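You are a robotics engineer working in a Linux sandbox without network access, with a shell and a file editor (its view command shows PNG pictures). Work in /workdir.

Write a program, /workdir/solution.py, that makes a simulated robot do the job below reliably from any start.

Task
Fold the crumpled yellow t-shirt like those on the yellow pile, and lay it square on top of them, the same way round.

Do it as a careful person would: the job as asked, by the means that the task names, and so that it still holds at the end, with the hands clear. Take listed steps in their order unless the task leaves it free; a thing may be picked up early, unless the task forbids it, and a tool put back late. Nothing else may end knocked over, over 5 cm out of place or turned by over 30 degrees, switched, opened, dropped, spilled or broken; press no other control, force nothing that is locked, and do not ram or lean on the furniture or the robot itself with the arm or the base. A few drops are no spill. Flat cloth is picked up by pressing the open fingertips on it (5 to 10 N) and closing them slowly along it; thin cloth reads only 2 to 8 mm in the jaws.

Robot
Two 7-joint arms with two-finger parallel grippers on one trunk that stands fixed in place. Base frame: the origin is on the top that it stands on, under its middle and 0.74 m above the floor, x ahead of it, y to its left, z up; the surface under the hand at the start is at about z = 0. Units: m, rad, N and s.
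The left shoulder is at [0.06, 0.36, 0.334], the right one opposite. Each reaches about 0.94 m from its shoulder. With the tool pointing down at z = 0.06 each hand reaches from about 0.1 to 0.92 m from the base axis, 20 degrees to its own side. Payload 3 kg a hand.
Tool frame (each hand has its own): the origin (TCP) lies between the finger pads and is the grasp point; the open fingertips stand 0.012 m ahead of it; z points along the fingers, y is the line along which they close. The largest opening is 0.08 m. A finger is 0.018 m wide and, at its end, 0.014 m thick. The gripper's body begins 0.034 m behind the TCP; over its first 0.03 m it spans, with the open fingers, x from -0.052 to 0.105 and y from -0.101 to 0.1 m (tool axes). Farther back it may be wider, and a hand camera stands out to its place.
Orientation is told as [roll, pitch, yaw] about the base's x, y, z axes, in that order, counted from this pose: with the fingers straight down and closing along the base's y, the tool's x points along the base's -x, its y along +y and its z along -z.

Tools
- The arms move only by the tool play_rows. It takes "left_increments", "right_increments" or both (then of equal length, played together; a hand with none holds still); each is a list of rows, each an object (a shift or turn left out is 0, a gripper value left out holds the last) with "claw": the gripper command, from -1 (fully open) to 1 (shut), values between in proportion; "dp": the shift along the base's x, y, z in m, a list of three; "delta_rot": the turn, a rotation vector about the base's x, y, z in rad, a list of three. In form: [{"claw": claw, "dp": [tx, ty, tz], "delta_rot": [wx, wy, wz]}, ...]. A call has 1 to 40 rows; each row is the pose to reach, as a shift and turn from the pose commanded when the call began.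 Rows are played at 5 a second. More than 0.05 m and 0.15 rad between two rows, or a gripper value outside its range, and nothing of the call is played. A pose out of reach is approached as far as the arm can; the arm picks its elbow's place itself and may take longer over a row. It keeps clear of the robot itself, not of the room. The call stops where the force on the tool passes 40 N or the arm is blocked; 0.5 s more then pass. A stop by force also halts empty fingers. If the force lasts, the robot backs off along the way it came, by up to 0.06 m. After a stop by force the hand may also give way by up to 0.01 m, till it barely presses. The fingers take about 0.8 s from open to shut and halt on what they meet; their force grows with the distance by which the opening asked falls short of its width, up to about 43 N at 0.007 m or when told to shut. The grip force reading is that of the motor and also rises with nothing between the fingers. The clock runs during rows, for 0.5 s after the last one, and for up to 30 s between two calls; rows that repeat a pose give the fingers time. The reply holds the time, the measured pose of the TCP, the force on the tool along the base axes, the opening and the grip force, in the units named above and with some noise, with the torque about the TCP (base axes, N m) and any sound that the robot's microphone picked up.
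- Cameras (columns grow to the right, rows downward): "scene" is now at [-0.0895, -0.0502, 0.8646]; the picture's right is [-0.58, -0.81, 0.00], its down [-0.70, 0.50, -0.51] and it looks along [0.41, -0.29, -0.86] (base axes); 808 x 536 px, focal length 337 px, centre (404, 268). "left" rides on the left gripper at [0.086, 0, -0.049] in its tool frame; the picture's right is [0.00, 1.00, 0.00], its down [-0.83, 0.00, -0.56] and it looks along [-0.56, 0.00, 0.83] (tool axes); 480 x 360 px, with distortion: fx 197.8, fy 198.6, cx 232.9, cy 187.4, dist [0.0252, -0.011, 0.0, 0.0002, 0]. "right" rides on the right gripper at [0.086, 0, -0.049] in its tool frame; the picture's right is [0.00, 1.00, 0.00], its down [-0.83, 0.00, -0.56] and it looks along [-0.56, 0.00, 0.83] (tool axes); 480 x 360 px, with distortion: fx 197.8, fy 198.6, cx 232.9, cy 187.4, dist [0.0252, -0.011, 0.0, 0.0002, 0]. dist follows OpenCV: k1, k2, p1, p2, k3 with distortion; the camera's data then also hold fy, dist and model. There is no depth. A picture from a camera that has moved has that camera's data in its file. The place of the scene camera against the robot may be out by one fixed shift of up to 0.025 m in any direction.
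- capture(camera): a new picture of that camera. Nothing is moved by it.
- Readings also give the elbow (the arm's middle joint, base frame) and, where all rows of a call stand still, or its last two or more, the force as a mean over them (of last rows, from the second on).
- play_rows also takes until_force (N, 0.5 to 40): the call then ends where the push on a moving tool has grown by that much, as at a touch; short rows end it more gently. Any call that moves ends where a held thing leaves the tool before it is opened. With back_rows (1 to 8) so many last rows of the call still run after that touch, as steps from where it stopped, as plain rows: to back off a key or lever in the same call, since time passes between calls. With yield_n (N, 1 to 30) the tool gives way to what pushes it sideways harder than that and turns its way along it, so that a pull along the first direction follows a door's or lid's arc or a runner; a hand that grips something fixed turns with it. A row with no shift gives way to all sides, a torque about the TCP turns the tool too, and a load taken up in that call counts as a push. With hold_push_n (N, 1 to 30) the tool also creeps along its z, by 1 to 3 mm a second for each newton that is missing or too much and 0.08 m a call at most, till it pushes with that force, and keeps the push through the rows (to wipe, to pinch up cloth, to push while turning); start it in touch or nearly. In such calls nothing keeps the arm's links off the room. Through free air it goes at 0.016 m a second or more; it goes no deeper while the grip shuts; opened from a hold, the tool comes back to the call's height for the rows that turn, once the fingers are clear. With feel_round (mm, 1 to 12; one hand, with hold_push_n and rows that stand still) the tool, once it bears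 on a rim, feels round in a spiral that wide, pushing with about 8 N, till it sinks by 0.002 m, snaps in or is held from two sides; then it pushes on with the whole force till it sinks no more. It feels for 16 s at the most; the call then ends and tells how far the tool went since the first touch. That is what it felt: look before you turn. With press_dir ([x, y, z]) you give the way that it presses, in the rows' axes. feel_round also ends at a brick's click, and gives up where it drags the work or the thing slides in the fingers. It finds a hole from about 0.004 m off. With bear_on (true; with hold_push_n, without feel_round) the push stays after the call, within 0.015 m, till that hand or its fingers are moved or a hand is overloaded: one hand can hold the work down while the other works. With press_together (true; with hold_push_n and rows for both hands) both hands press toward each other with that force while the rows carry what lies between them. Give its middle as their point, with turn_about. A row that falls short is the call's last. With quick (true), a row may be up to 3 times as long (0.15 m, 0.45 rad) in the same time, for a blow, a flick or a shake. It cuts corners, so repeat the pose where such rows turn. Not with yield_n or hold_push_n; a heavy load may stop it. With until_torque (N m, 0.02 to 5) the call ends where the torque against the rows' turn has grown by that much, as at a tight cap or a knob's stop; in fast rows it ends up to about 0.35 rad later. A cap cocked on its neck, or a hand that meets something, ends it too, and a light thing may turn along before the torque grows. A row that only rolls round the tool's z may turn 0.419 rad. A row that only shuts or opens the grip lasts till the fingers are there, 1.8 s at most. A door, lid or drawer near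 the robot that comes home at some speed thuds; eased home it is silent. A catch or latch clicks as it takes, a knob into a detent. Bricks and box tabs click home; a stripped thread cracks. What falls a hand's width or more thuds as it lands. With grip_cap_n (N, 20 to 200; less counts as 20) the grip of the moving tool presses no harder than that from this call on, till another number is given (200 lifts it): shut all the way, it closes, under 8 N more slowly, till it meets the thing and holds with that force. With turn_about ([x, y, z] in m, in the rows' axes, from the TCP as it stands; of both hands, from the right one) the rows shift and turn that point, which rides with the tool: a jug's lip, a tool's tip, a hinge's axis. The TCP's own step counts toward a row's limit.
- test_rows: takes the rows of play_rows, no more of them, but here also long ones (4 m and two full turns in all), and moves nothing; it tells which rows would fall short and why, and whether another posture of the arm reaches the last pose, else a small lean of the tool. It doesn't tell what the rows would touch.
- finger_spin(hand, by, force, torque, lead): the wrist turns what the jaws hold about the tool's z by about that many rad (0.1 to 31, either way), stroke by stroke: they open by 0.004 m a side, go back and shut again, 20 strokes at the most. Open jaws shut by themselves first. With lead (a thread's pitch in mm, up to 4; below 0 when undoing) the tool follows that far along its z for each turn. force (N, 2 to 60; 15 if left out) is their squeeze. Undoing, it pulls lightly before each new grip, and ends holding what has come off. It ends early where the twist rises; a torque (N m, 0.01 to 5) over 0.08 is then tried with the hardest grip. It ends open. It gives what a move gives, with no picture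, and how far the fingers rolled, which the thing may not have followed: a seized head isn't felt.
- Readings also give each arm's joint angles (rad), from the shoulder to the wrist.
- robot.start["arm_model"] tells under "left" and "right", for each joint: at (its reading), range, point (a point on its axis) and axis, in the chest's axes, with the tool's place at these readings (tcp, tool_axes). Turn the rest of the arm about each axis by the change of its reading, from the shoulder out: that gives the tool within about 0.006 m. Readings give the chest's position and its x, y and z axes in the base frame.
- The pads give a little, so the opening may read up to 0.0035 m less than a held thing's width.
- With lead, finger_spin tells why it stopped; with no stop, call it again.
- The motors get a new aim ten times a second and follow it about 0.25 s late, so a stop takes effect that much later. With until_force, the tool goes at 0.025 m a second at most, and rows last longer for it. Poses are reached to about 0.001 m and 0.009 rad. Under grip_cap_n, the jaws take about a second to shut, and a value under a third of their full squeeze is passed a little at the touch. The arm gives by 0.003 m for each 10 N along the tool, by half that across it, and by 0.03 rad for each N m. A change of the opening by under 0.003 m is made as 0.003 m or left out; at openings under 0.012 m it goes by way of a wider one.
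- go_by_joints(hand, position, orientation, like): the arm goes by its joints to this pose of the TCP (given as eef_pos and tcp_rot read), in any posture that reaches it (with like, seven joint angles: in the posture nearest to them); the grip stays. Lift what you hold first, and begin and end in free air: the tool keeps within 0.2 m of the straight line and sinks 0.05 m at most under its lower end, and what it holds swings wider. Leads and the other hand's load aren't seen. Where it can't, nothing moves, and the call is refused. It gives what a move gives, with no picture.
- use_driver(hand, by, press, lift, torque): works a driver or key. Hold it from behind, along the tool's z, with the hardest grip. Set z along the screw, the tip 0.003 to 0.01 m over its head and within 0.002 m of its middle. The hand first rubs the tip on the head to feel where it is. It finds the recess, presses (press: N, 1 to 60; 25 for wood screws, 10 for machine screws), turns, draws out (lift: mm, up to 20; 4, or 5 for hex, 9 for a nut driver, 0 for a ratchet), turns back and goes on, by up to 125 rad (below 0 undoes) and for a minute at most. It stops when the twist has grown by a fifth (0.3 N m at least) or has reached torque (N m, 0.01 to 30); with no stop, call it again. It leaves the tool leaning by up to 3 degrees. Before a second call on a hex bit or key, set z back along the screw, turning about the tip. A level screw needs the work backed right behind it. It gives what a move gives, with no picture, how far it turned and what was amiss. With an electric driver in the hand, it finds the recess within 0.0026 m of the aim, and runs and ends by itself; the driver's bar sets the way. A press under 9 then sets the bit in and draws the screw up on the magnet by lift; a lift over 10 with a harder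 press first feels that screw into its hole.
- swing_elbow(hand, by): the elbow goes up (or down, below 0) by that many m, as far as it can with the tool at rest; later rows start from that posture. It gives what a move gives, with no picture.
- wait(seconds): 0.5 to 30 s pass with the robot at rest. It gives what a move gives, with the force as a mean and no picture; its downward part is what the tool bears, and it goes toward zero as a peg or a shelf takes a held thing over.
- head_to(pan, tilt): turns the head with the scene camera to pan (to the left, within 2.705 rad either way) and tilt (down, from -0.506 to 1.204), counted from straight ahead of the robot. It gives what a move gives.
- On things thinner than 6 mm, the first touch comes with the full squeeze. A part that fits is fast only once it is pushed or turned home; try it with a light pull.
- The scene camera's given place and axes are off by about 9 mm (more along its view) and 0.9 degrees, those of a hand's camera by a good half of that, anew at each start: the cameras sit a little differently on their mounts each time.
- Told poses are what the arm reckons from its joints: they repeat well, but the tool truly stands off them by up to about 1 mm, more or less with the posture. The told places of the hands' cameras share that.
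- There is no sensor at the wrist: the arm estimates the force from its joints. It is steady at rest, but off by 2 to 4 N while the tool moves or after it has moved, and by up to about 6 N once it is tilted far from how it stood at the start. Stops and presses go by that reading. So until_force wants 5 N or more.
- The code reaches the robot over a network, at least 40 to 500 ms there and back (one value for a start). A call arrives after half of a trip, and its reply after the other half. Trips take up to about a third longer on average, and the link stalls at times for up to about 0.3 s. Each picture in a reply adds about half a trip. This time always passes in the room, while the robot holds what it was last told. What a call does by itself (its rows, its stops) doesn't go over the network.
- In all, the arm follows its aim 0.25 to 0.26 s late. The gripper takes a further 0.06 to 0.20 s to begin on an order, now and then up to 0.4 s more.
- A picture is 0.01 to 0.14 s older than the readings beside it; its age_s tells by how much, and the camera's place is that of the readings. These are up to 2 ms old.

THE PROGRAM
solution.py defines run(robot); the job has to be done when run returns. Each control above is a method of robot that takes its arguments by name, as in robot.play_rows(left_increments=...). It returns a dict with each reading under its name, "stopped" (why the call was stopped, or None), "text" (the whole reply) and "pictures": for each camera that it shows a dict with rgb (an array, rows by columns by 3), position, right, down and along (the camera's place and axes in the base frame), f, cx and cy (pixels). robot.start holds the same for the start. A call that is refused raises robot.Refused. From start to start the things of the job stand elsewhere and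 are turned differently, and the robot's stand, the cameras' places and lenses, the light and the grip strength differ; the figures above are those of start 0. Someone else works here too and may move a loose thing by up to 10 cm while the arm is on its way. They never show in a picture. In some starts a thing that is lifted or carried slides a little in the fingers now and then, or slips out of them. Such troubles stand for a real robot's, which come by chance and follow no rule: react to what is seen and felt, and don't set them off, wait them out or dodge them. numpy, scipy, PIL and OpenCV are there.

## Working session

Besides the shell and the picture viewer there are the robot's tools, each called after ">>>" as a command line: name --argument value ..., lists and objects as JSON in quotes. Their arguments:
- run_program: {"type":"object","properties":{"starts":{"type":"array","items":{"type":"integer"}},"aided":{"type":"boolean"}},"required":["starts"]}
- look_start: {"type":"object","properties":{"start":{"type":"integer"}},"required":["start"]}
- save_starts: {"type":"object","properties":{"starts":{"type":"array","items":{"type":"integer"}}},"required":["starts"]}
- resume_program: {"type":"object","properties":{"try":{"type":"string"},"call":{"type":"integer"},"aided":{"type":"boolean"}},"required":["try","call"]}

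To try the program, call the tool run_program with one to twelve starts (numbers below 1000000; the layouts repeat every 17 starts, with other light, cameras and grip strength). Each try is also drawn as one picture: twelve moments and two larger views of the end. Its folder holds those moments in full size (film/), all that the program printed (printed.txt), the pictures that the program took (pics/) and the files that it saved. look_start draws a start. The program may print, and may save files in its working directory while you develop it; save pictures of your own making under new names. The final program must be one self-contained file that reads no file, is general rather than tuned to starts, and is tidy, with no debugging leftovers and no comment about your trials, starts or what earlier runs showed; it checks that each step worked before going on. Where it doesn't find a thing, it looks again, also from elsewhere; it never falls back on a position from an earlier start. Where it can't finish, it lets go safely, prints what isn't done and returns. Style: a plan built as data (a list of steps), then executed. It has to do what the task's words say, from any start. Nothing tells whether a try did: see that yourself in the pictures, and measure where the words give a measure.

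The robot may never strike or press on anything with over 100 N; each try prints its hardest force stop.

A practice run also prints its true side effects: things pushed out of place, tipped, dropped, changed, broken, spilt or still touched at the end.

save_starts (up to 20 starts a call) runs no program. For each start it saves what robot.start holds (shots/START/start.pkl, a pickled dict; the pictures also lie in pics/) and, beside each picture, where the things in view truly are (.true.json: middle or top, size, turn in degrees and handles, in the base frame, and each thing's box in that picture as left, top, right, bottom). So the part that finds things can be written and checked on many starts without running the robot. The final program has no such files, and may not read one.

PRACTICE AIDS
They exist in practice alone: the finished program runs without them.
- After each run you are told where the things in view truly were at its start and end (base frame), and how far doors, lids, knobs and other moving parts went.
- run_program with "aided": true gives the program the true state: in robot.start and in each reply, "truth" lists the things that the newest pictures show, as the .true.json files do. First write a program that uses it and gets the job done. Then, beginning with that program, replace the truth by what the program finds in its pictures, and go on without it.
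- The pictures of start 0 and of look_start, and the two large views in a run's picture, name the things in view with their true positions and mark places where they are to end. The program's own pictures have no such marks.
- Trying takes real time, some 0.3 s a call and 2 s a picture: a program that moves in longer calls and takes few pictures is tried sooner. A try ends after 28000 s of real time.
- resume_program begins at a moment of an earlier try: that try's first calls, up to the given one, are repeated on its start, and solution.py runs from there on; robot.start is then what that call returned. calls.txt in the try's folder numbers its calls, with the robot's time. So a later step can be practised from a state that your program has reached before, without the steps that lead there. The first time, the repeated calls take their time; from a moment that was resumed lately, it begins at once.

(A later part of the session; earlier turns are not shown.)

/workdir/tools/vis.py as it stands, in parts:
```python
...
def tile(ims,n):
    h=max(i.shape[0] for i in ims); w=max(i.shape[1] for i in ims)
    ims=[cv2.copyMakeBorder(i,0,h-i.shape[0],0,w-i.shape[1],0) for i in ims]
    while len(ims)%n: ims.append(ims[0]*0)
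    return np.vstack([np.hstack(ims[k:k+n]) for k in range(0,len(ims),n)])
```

>>> run_program --starts '[0,4,5,9,10,16]' --aided true

```text
start 0: the program ran to its end; ended at 147 s after 58 calls; force stops 1, the hardest at 40 N; side effects: child tee is still touched; picture: runs/010_start0/film.png
truly, at the start (base frame, m): yellow t-shirt middle [0.245, -0.162, 0.026], its own corners (two of the hem, then the upper outer ends) [[0.227, -0.155, 0.001], [0.26, -0.213, 0.001], [0.281, -0.25, 0.005], [0.181, -0.087, 0.001]], the middle of its top edge [0.243, -0.277, 0.001], 24% lying open
truly, at the end (base frame, m): yellow t-shirt middle [0.353, -0.274, 0.017], its own corners (two of the hem, then the upper outer ends) [[0.413, -0.285, 0.016], [0.38, -0.505, 0.062], [0.411, -0.251, 0.001], [0.303, -0.087, 0.011]], the middle of its top edge [0.357, -0.171, 0.004], 38% lying open; folded yellow t-shirt middle [0.245, 0.201, 0.01], turned 89.0 degrees; folded yellow t-shirt middle [0.255, 0.205, 0.031], turned 91.0 degrees

start 4: the program ran to its end; ended at 151 s after 58 calls; force stops 0; side effects: child tee is still touched; picture: runs/010_start4/film.png
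truly, at the start (base frame, m): yellow t-shirt middle [0.218, -0.042, 0.026], its own corners (two of the hem, then the upper outer ends) [[0.199, -0.044, 0.001], [0.254, -0.082, 0.001], [0.289, -0.105, 0.005], [0.127, -0.004, 0.001]], the middle of its top edge [0.267, -0.146, 0.001], 24% lying open; folded yellow t-shirt middle [0.305, 0.355, 0.031], turned 91.0 degrees
truly, at the end (base frame, m): yellow t-shirt middle [0.469, -0.024, 0.006], its own corners (two of the hem, then the upper outer ends) [[0.456, 0.231, 0.009], [0.383, 0.059, 0.002], [0.545, -0.178, -0.091], [0.325, 0.019, 0.005]], the middle of its top edge [0.468, -0.188, 0.002], 40% lying open; folded yellow t-shirt middle [0.295, 0.351, 0.01], turned 89.0 degrees; folded yellow t-shirt middle [0.305, 0.355, 0.031], turned 91.0 degrees

start 5: the program ran to its end; ended at 139 s after 54 calls; force stops 0; side effects: child tee is still touched; picture: runs/010_start5/film.png
truly, at the start (base frame, m): yellow t-shirt middle [0.249, 0.113, 0.026], its own corners (two of the hem, then the upper outer ends) [[0.233, 0.123, 0.001], [0.255, 0.06, 0.001], [0.27, 0.021, 0.005], [0.198, 0.198, 0.001]], the middle of its top edge [0.228, 0.0, 0.001], 24% lying open; folded yellow t-shirt middle [0.305, 0.455, 0.031], turned 91.0 degrees; folded yellow t-shirt middle [0.295, 0.451, 0.01], turned 89.0 degrees
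truly, at the end (base frame, m): yellow t-shirt middle [0.369, -0.161, 0.016], its own corners (two of the hem, then the upper outer ends) [[0.4, 0.058, 0.001], [0.33, 0.05, 0.013], [0.347, -0.166, 0.04], [0.407, -0.14, 0.001]], the middle of its top edge [0.391, -0.364, 0.03], 32% lying open; folded yellow t-shirt middle [0.295, 0.451, 0.01], turned 89.0 degrees; folded yellow t-shirt middle [0.305, 0.455, 0.031], turned 91.0 degrees

start 9: the program ran to its end; ended at 127 s after 54 calls; force stops 1, the hardest at 43 N; side effects: child tee is still touched; picture: runs/010_start9/film.png
truly, at the start (base frame, m): yellow t-shirt middle [0.285, -0.027, 0.026], its own corners (two of the hem, then the upper outer ends) [[0.267, -0.025, 0.001], [0.312, -0.073, 0.001], [0.342, -0.103, 0.005], [0.204, 0.03, 0.001]], the middle of its top edge [0.312, -0.139, 0.001], 24% lying open; folded yellow t-shirt middle [0.305, 0.355, 0.031], turned 91.0 degrees
truly, at the end (base frame, m): yellow t-shirt middle [0.361, -0.12, 0.013], its own corners (two of the hem, then the upper outer ends) [[0.408, -0.229, 0.002], [0.379, -0.374, 0.066], [0.336, -0.051, 0.034], [0.237, 0.041, 0.001]], the middle of its top edge [0.48, 0.041, 0.018], 49% lying open; folded yellow t-shirt middle [0.295, 0.351, 0.01], turned 89.0 degrees; folded yellow t-shirt middle [0.305, 0.355, 0.031], turned 91.0 degrees

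start 10: the program ran to its end; ended at 145 s after 55 calls; force stops 0; side effects: child tee is still touched; picture: runs/010_start10/film.png
truly, at the start (base frame, m): yellow t-shirt middle [0.274, -0.002, 0.026], its own corners (two of the hem, then the upper outer ends) [[0.257, 0.004, 0.001], [0.291, -0.053, 0.001], [0.314, -0.088, 0.005], [0.207, 0.07, 0.001]], the middle of its top edge [0.277, -0.117, 0.001], 24% lying open
truly, at the end (base frame, m): yellow t-shirt middle [0.362, -0.145, 0.019], its own corners (two of the hem, then the upper outer ends) [[0.377, -0.405, 0.01], [0.302, -0.246, 0.001], [0.363, 0.068, 0.003], [0.331, -0.045, 0.006]], the middle of its top edge [0.435, -0.078, 0.006], 34% lying open; folded yellow t-shirt middle [0.295, 0.351, 0.01], turned 89.0 degrees; folded yellow t-shirt middle [0.306, 0.354, 0.031], turned 93.0 degrees

start 16: the program crashed; ended at 44 s after 24 calls; force stops 0; side effects: child tee on the floor; picture: runs/010_start16/film.png
truly, at the start (base frame, m): yellow t-shirt middle [0.262, 0.241, 0.026], its own corners (two of the hem, then the upper outer ends) [[0.245, 0.25, 0.001], [0.271, 0.188, 0.001], [0.288, 0.149, 0.005], [0.207, 0.323, 0.001]], the middle of its top edge [0.247, 0.127, 0.001], 24% lying open; folded yellow t-shirt middle [0.305, 0.655, 0.031], turned 91.0 degrees; folded yellow t-shirt middle [0.295, 0.651, 0.01], turned 89.0 degrees
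truly, at the end (base frame, m): yellow t-shirt middle [0.493, 0.012, -0.723], its own corners (two of the hem, then the upper outer ends) [[0.482, 0.252, -0.729], [0.512, 0.177, -0.738], [0.526, -0.115, -0.739], [0.508, 0.054, -0.686]], the middle of its top edge [0.423, -0.148, -0.731], 36% lying open
Traceback (most recent call last):
  File "solution.py", line 646, in run
    x = X(robot); x.survey(); x.unfold(5)
                              ~~~~~~~~^^^
  File "solution.py", line 624, in unfold
    v, d, err = s.fit()
                ~~~~~^^
  File "solution.py", line 599, in fit
    v = s.look(); ends = [s.a.aim[h].xy for h in HANDS]
  File "solution.py", line 543, in look
    mask = blobs(grow(shrink(mask,0.002),0.002), 0.002)[0]
           ~~~~~~~~~~~~~~~~~~~~~~~~~~~~~~~~~~~~~~~~~~~~^^^
IndexError: list index out of range
```

```bash
cd /workdir && cat > tools/dbg.py <<'EOF'
import sys,glob
sys.path.insert(0,'/workdir/tools')
from vis import *
import re
n=int(sys.argv[1]); only=[int(x) for x in sys.argv[2].split(',')] if len(sys.argv)>2 and sys.argv[2]!='-' else None
lo=int(sys.argv[3]) if len(sys.argv)>3 else 0; hi=int(sys.argv[4]) if len(sys.argv)>4 else 999
runs=sorted(glob.glob(f'/workdir/runs/{n:03d}_*'),key=lambda r:int(re.search(r'start(\d+)',r).group(1)))
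ims=[]
for r in runs:
    if only and int(re.search(r'start(\d+)',r).group(1)) not in only: continue
    fs=sorted(glob.glob(r+'/dbg*.png'))[lo:hi]
    for f in fs:
        im=cv2.imread(f)
        if im.shape[1]==900:
            t=im[:20,195:575].copy(); im=im[:270,335:715].copy(); im[-20:]=t
        ims.append(im)
im=tile(ims,max(1,min(len(ims),1900//max(i.shape[1] for i in ims))))
cv2.imwrite('/workdir/pics/o.png',im)
EOF
python3 tools/dbg.py 10 0,4,5; grep -h -E "stopped|leant" runs/010_*/log.txt | cut -c1-200 | grep '^#'; grep -E "go_by_joints" -B6 -A5 runs/010_start4/log.txt | grep -E "ql|go_by" | head -20
```

```text
#37 play_rows  real 453 clock 87.9 stopped in row 17 (right hand): the force on the tool passed its limit at 40 N (the readings are from after the stop); the commanded pose is now the measured one
#25 play_rows  real 254 clock 50.5 stopped in row 23 (right hand): the force on the tool passed its limit at 43 N (the readings are from after the stop); the commanded pose is now the measured one
        ql [0.386, -0.501, -0.211, 2.82, -0.138, 0.819, -1.278]
#15 go_by_joints  real 72 clock 21.2 
        ql [0.218, -0.492, -0.03, 2.822, -0.019, 0.812, -1.368]
        ql [0.497, -0.517, -0.332, 2.82, -0.223, 0.826, -1.208]
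#29 go_by_joints  real 380 clock 69.1 
        ql [0.223, -0.492, -0.035, 2.824, -0.026, 0.81, -1.358]
        ql [1.143, -0.833, -0.997, 2.77, -0.789, 1.068, -0.777]
#43 go_by_joints  real 609 clock 116.5 
        ql [0.527, -0.524, -0.367, 2.82, -0.243, 0.829, -1.197]
        ql [0.51, -0.522, -0.344, 2.82, -0.232, 0.827, -1.203]
#54 go_by_joints  real 720 clock 145.7 
        ql [0.232, -0.496, -0.044, 2.826, -0.03, 0.81, -1.354]
```

View /workdir/pics/o.png

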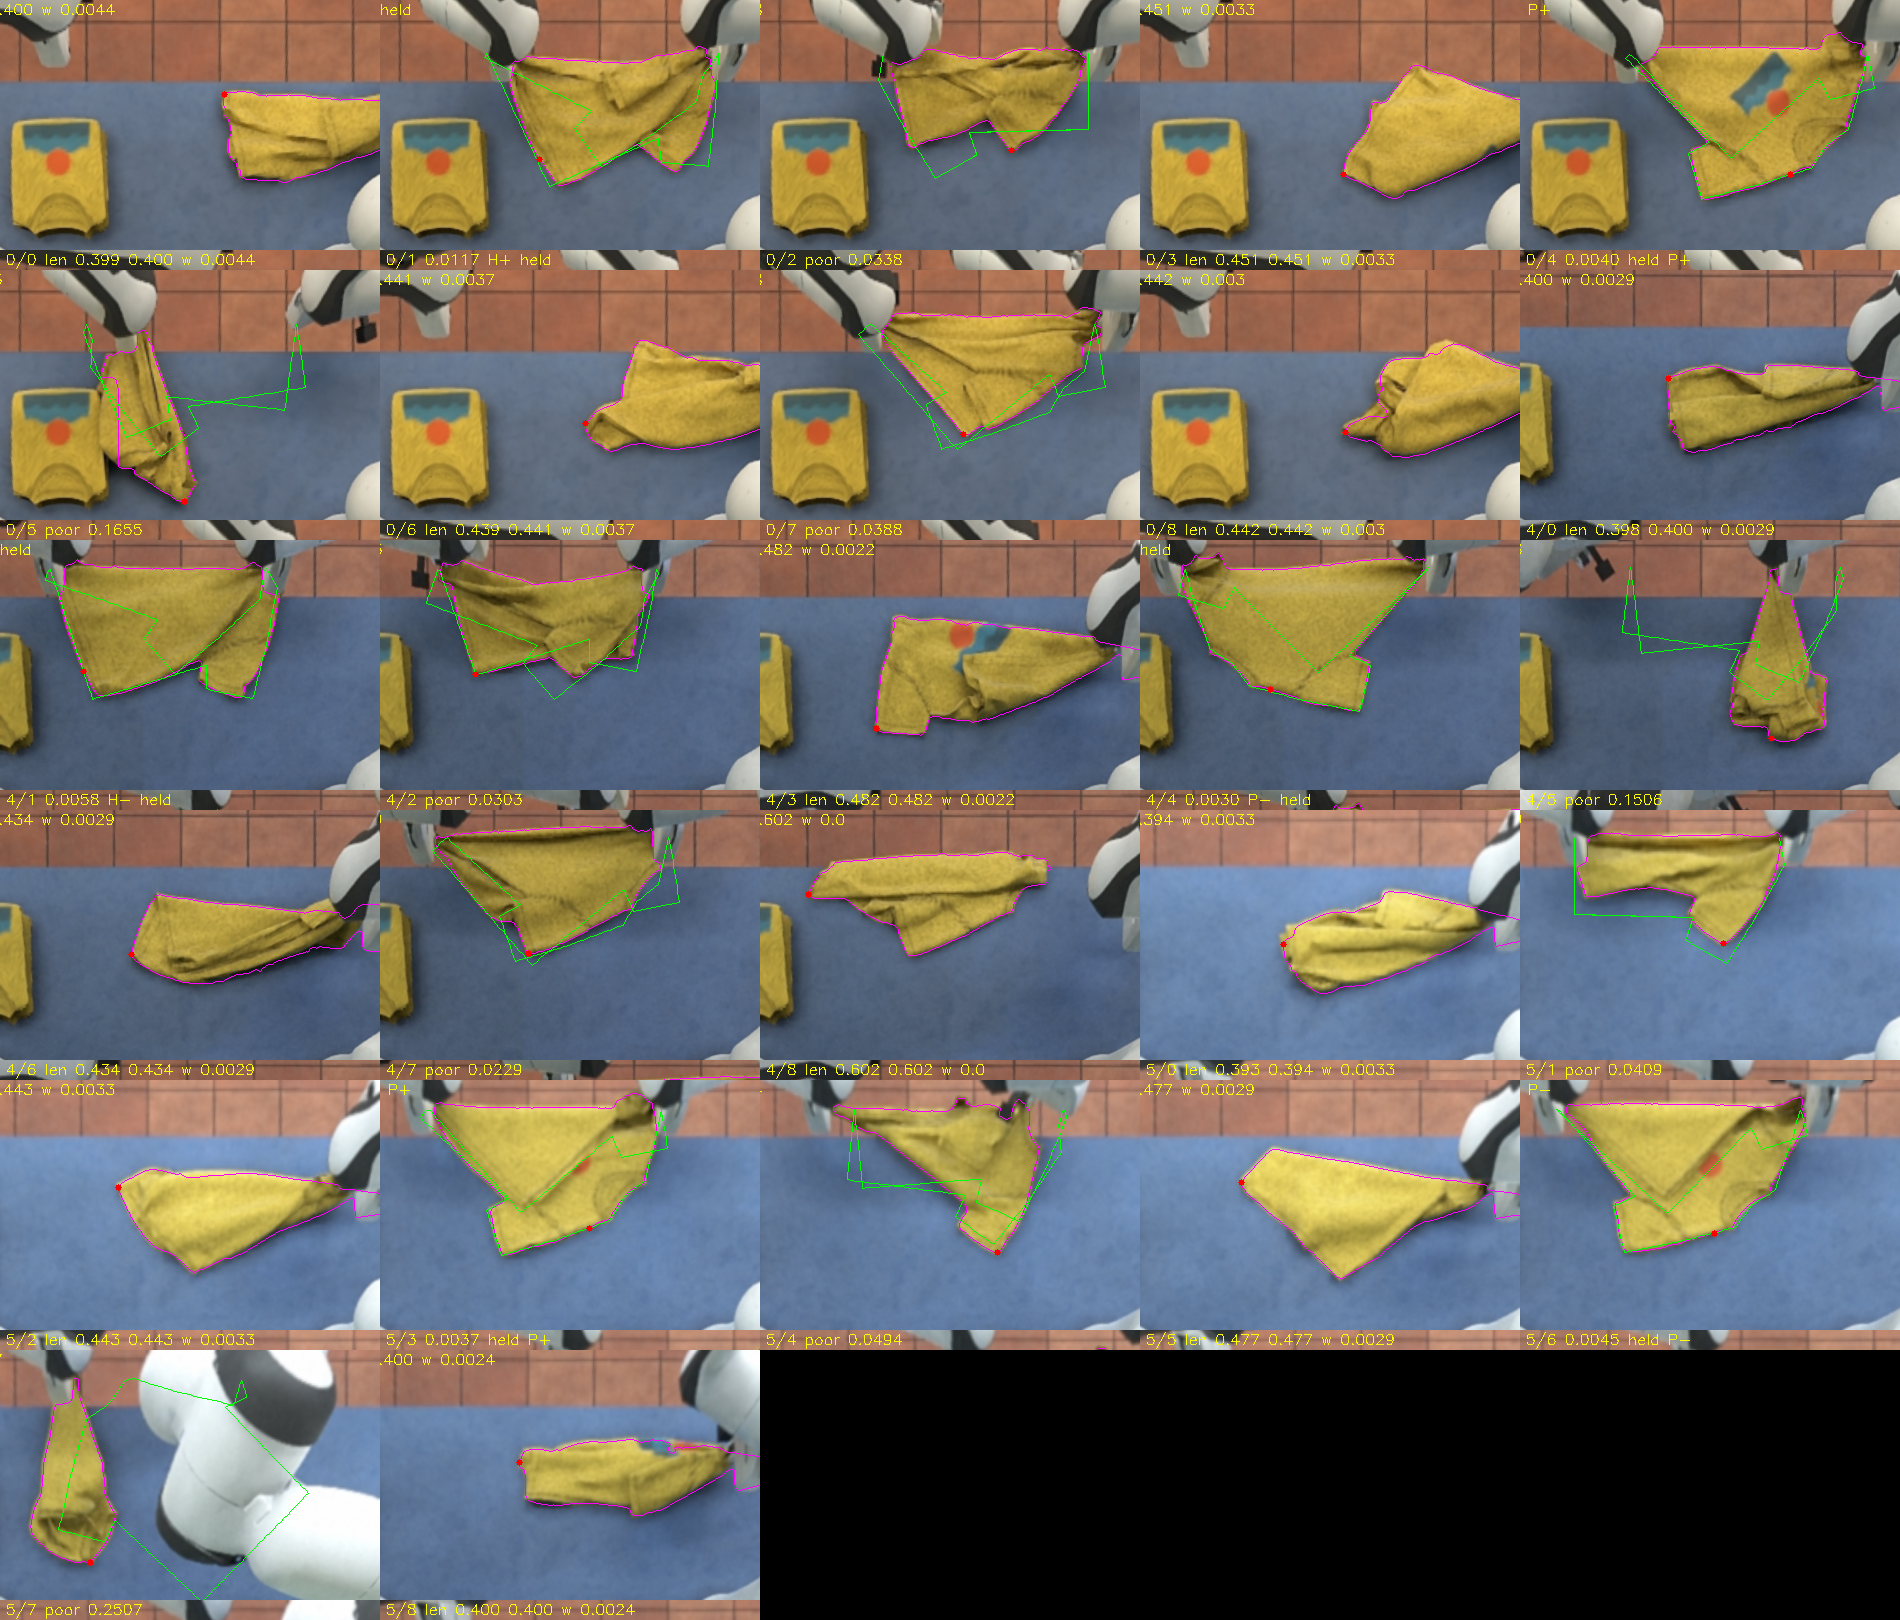

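```bash
cd /workdir && f(){ grep -v -E "^\s+q[lr]|capture" runs/010_start$1/log.txt | cut -c1-175 | awk "/^#$2 /,/^#$3 /"; }; f 0 31 38; echo; f 4 33 38; echo; f 5 26 32; echo; f 16 17 24;  echo; f 9 20 26
```

```text
#33 play_rows  real 402 clock 73.6 
      l [0.2438, 0.0934, 0.0149] [0.005, 0.0, -2.505] F[1.2, -1.6, 4.0] w0.0025 g30.1
      T [[0.367, -0.07, 0.033], [0.379, -0.349, 0.063], [0.345, -0.171, 0.001], [0.247, 0.096, 0.003]] neck [0.422, 0.038, 0.002] open 0.5 top 0.073
#34 play_rows  real 448 clock 82.0 
      l [0.564, 0.244, 0.0291] [0.0, -0.002, -1.571] F[-0.7, -1.4, -0.4] w0.0022 g30.4
      r [0.5635, -0.2439, 0.0304] [0.004, -0.002, 1.574] F[1.7, 0.3, 0.9] w0.0022 g30.0
      T [[0.656, -0.014, -0.147], [0.563, -0.227, 0.023], [0.276, -0.1, 0.008], [0.564, 0.248, 0.016]] neck [0.365, 0.141, 0.002] open 0.76 top 0.034
fit 0.0029704958621453582 [[0.081, 0.205], [0.416, -0.149]] sun 0.0
#36 play_rows  real 484 clock 89.4 
      l [0.3221, 0.0671, 0.0132] [-0.002, 0.0, 1.314] F[0.3, 0.0, 0.0] w0.0396 g0.1
      T [[0.541, -0.299, -0.259], [0.563, -0.227, 0.022], [0.537, -0.286, -0.334], [0.551, -0.153, -0.487]] neck [0.555, -0.241, -0.433] open 0.14 top 0.033
#37 play_rows  real 488 clock 90.7 
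      l [0.322, 0.0671, 0.0132] [0.0, 0.0, 1.314] F[0.3, 0.2, -0.2] w0.0 g23.8
      T [[0.511, -0.28, -0.263], [0.563, -0.226, 0.022], [0.511, -0.27, -0.332], [0.611, -0.161, -0.487]] neck [0.541, -0.232, -0.431] open 0.13 top 0.033
#38 play_rows  real 525 clock 99.0 

#26 play_rows  real 235 clock 47.6 
      l [0.4035, 0.0903, 0.015] [-0.002, -0.002, -0.281] F[0.2, 2.0, 4.7] w0.0404 g0.3
      T [[0.276, -0.054, 0.012], [0.399, 0.092, 0.002], [0.327, 0.02, 0.005], [0.366, -0.33, 0.056]] neck [0.368, -0.178, 0.002] open 0.37 top 0.074
#27 play_rows  real 240 clock 48.9 
      l [0.4036, 0.0898, 0.015] [-0.005, -0.003, -0.283] F[0.3, 1.4, 4.5] w0.0029 g21.9
      T [[0.276, -0.053, 0.012], [0.399, 0.092, 0.002], [0.327, 0.021, 0.004], [0.366, -0.33, 0.056]] neck [0.369, -0.178, 0.002] open 0.37 top 0.074
#28 play_rows  real 282 clock 57.6 
      l [0.5618, 0.2252, 0.0303] [-0.005, 0.002, -1.571] F[-0.2, 2.3, -0.4] w0.0027 g22.1
      r [0.5619, -0.2249, 0.0294] [0.002, -0.003, 1.571] F[-0.2, 0.1, -1.1] w0.003 g21.6
      T [[0.364, 0.039, 0.017], [0.562, 0.229, 0.017], [0.266, 0.073, 0.008], [0.549, -0.205, 0.014]] neck [0.381, -0.159, 0.002] open 0.61 top 0.035
fit 0.003706890492945519 [[0.414, 0.122], [0.078, -0.176]] sun 0.000424
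#30 play_rows  real 318 clock 64.5 
      r [0.3259, -0.0884, 0.0145] [0.005, -0.002, -1.227] F[1.0, -0.2, 4.0] w0.0398 g0.1
      T [[0.364, 0.039, 0.017], [0.562, 0.229, 0.016], [0.266, 0.073, 0.008], [0.423, -0.201, 0.011]] neck [0.376, -0.158, 0.002] open 0.57 top 0.04
#31 play_rows  real 325 clock 65.7 
      r [0.3255, -0.0879, 0.0147] [0.002, 0.002, -1.226] F[1.5, 0.2, 3.1] w0.0024 g22.0
      T [[0.358, 0.039, 0.016], [0.562, 0.229, 0.016], [0.263, 0.073, 0.008], [0.42, -0.203, 0.011]] neck [0.369, -0.161, 0.003] open 0.56 top 0.039
#32 play_rows  real 367 clock 73.8 

#17 play_rows  real 76 clock 19.8 
      l [0.3951, 0.0401, 0.0156] [-0.004, -0.003, -0.566] F[-2.4, -1.2, 6.2] w0.04 g0.4
      T [[0.316, -0.033, 0.002], [0.384, 0.045, 0.007], [0.444, -0.175, 0.018], [0.454, -0.128, 0.008]] neck [0.394, -0.359, 0.055] open 0.38 top 0.072
#18 play_rows  real 83 clock 20.9 
      l [0.3952, 0.0398, 0.0157] [0.002, 0.0, -0.566] F[-2.3, -2.3, 6.7] w0.0026 g27.9
      T [[0.316, -0.032, 0.001], [0.384, 0.047, 0.005], [0.45, -0.174, 0.015], [0.456, -0.128, 0.005]] neck [0.394, -0.359, 0.055] open 0.38 top 0.072
#19 play_rows  real 131 clock 29.4 
      l [0.5638, 0.1996, 0.0298] [0.0, 0.002, -1.572] F[0.4, -0.2, 1.1] w0.0024 g28.4
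      r [0.5642, -0.1996, 0.0301] [0.004, 0.0, 1.569] F[-1.1, -0.5, -0.3] w0.0031 g27.9
      T [[0.283, 0.126, 0.002], [0.564, 0.212, 0.019], [0.621, -0.089, -0.147], [0.305, -0.188, 0.001]] neck [0.564, -0.228, 0.015] open 0.77 top 0.032
fit 0.004586519422708777 [[0.395, -0.134], [0.02, 0.002]] sun 0.0
#21 play_rows  real 169 clock 34.9 
      l [0.3415, 0.1512, 0.0141] [0.001, 0.005, 0.347] F[-0.5, -0.4, 1.1] w0.0396 g0.1
      r [0.4781, -0.2326, 0.013] [-0.002, 0.0, -0.154] F[-0.1, -0.8, 0.3] w0.0398 g0.1
      T [[0.482, 0.252, -0.729], [0.512, 0.177, -0.738], [0.526, -0.115, -0.739], [0.508, 0.054, -0.686]] neck [0.423, -0.148, -0.731] open 0.36 top -0.683
#22 play_rows  real 171 clock 36.1 
      l [0.3414, 0.1512, 0.014] [0.001, 0.005, 0.347] F[-0.5, -0.4, 1.0] w0.0 g21.5
      r [0.4781, -0.2325, 0.013] [-0.002, 0.0, -0.154] F[0.0, -0.9, 0.4] w0.0 g21.9
      T [[0.482, 0.252, -0.729], [0.512, 0.177, -0.738], [0.526, -0.115, -0.739], [0.508, 0.054, -0.686]] neck [0.423, -0.148, -0.731] open 0.36 top -0.683
#23 play_rows  real 178 clock 43.9 
      l [0.5642, 0.1864, 0.0299] [0.003, 0.003, 0.007] F[-1.3, -0.8, 0.5] w0.0 g21.6
      r [0.5642, -0.1868, 0.0301] [0.002, 0.003, -0.491] F[-0.9, -0.8, 0.4] w0.0 g22.1
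      T [[0.482, 0.252, -0.729], [0.512, 0.177, -0.738], [0.526, -0.115, -0.739], [0.508, 0.054, -0.686]] neck [0.423, -0.148, -0.731] open 0.36 top -0.683
```

```bash
cd /workdir && python3 tools/dbg.py 10 9,10,16
```

```text
(no output)
```

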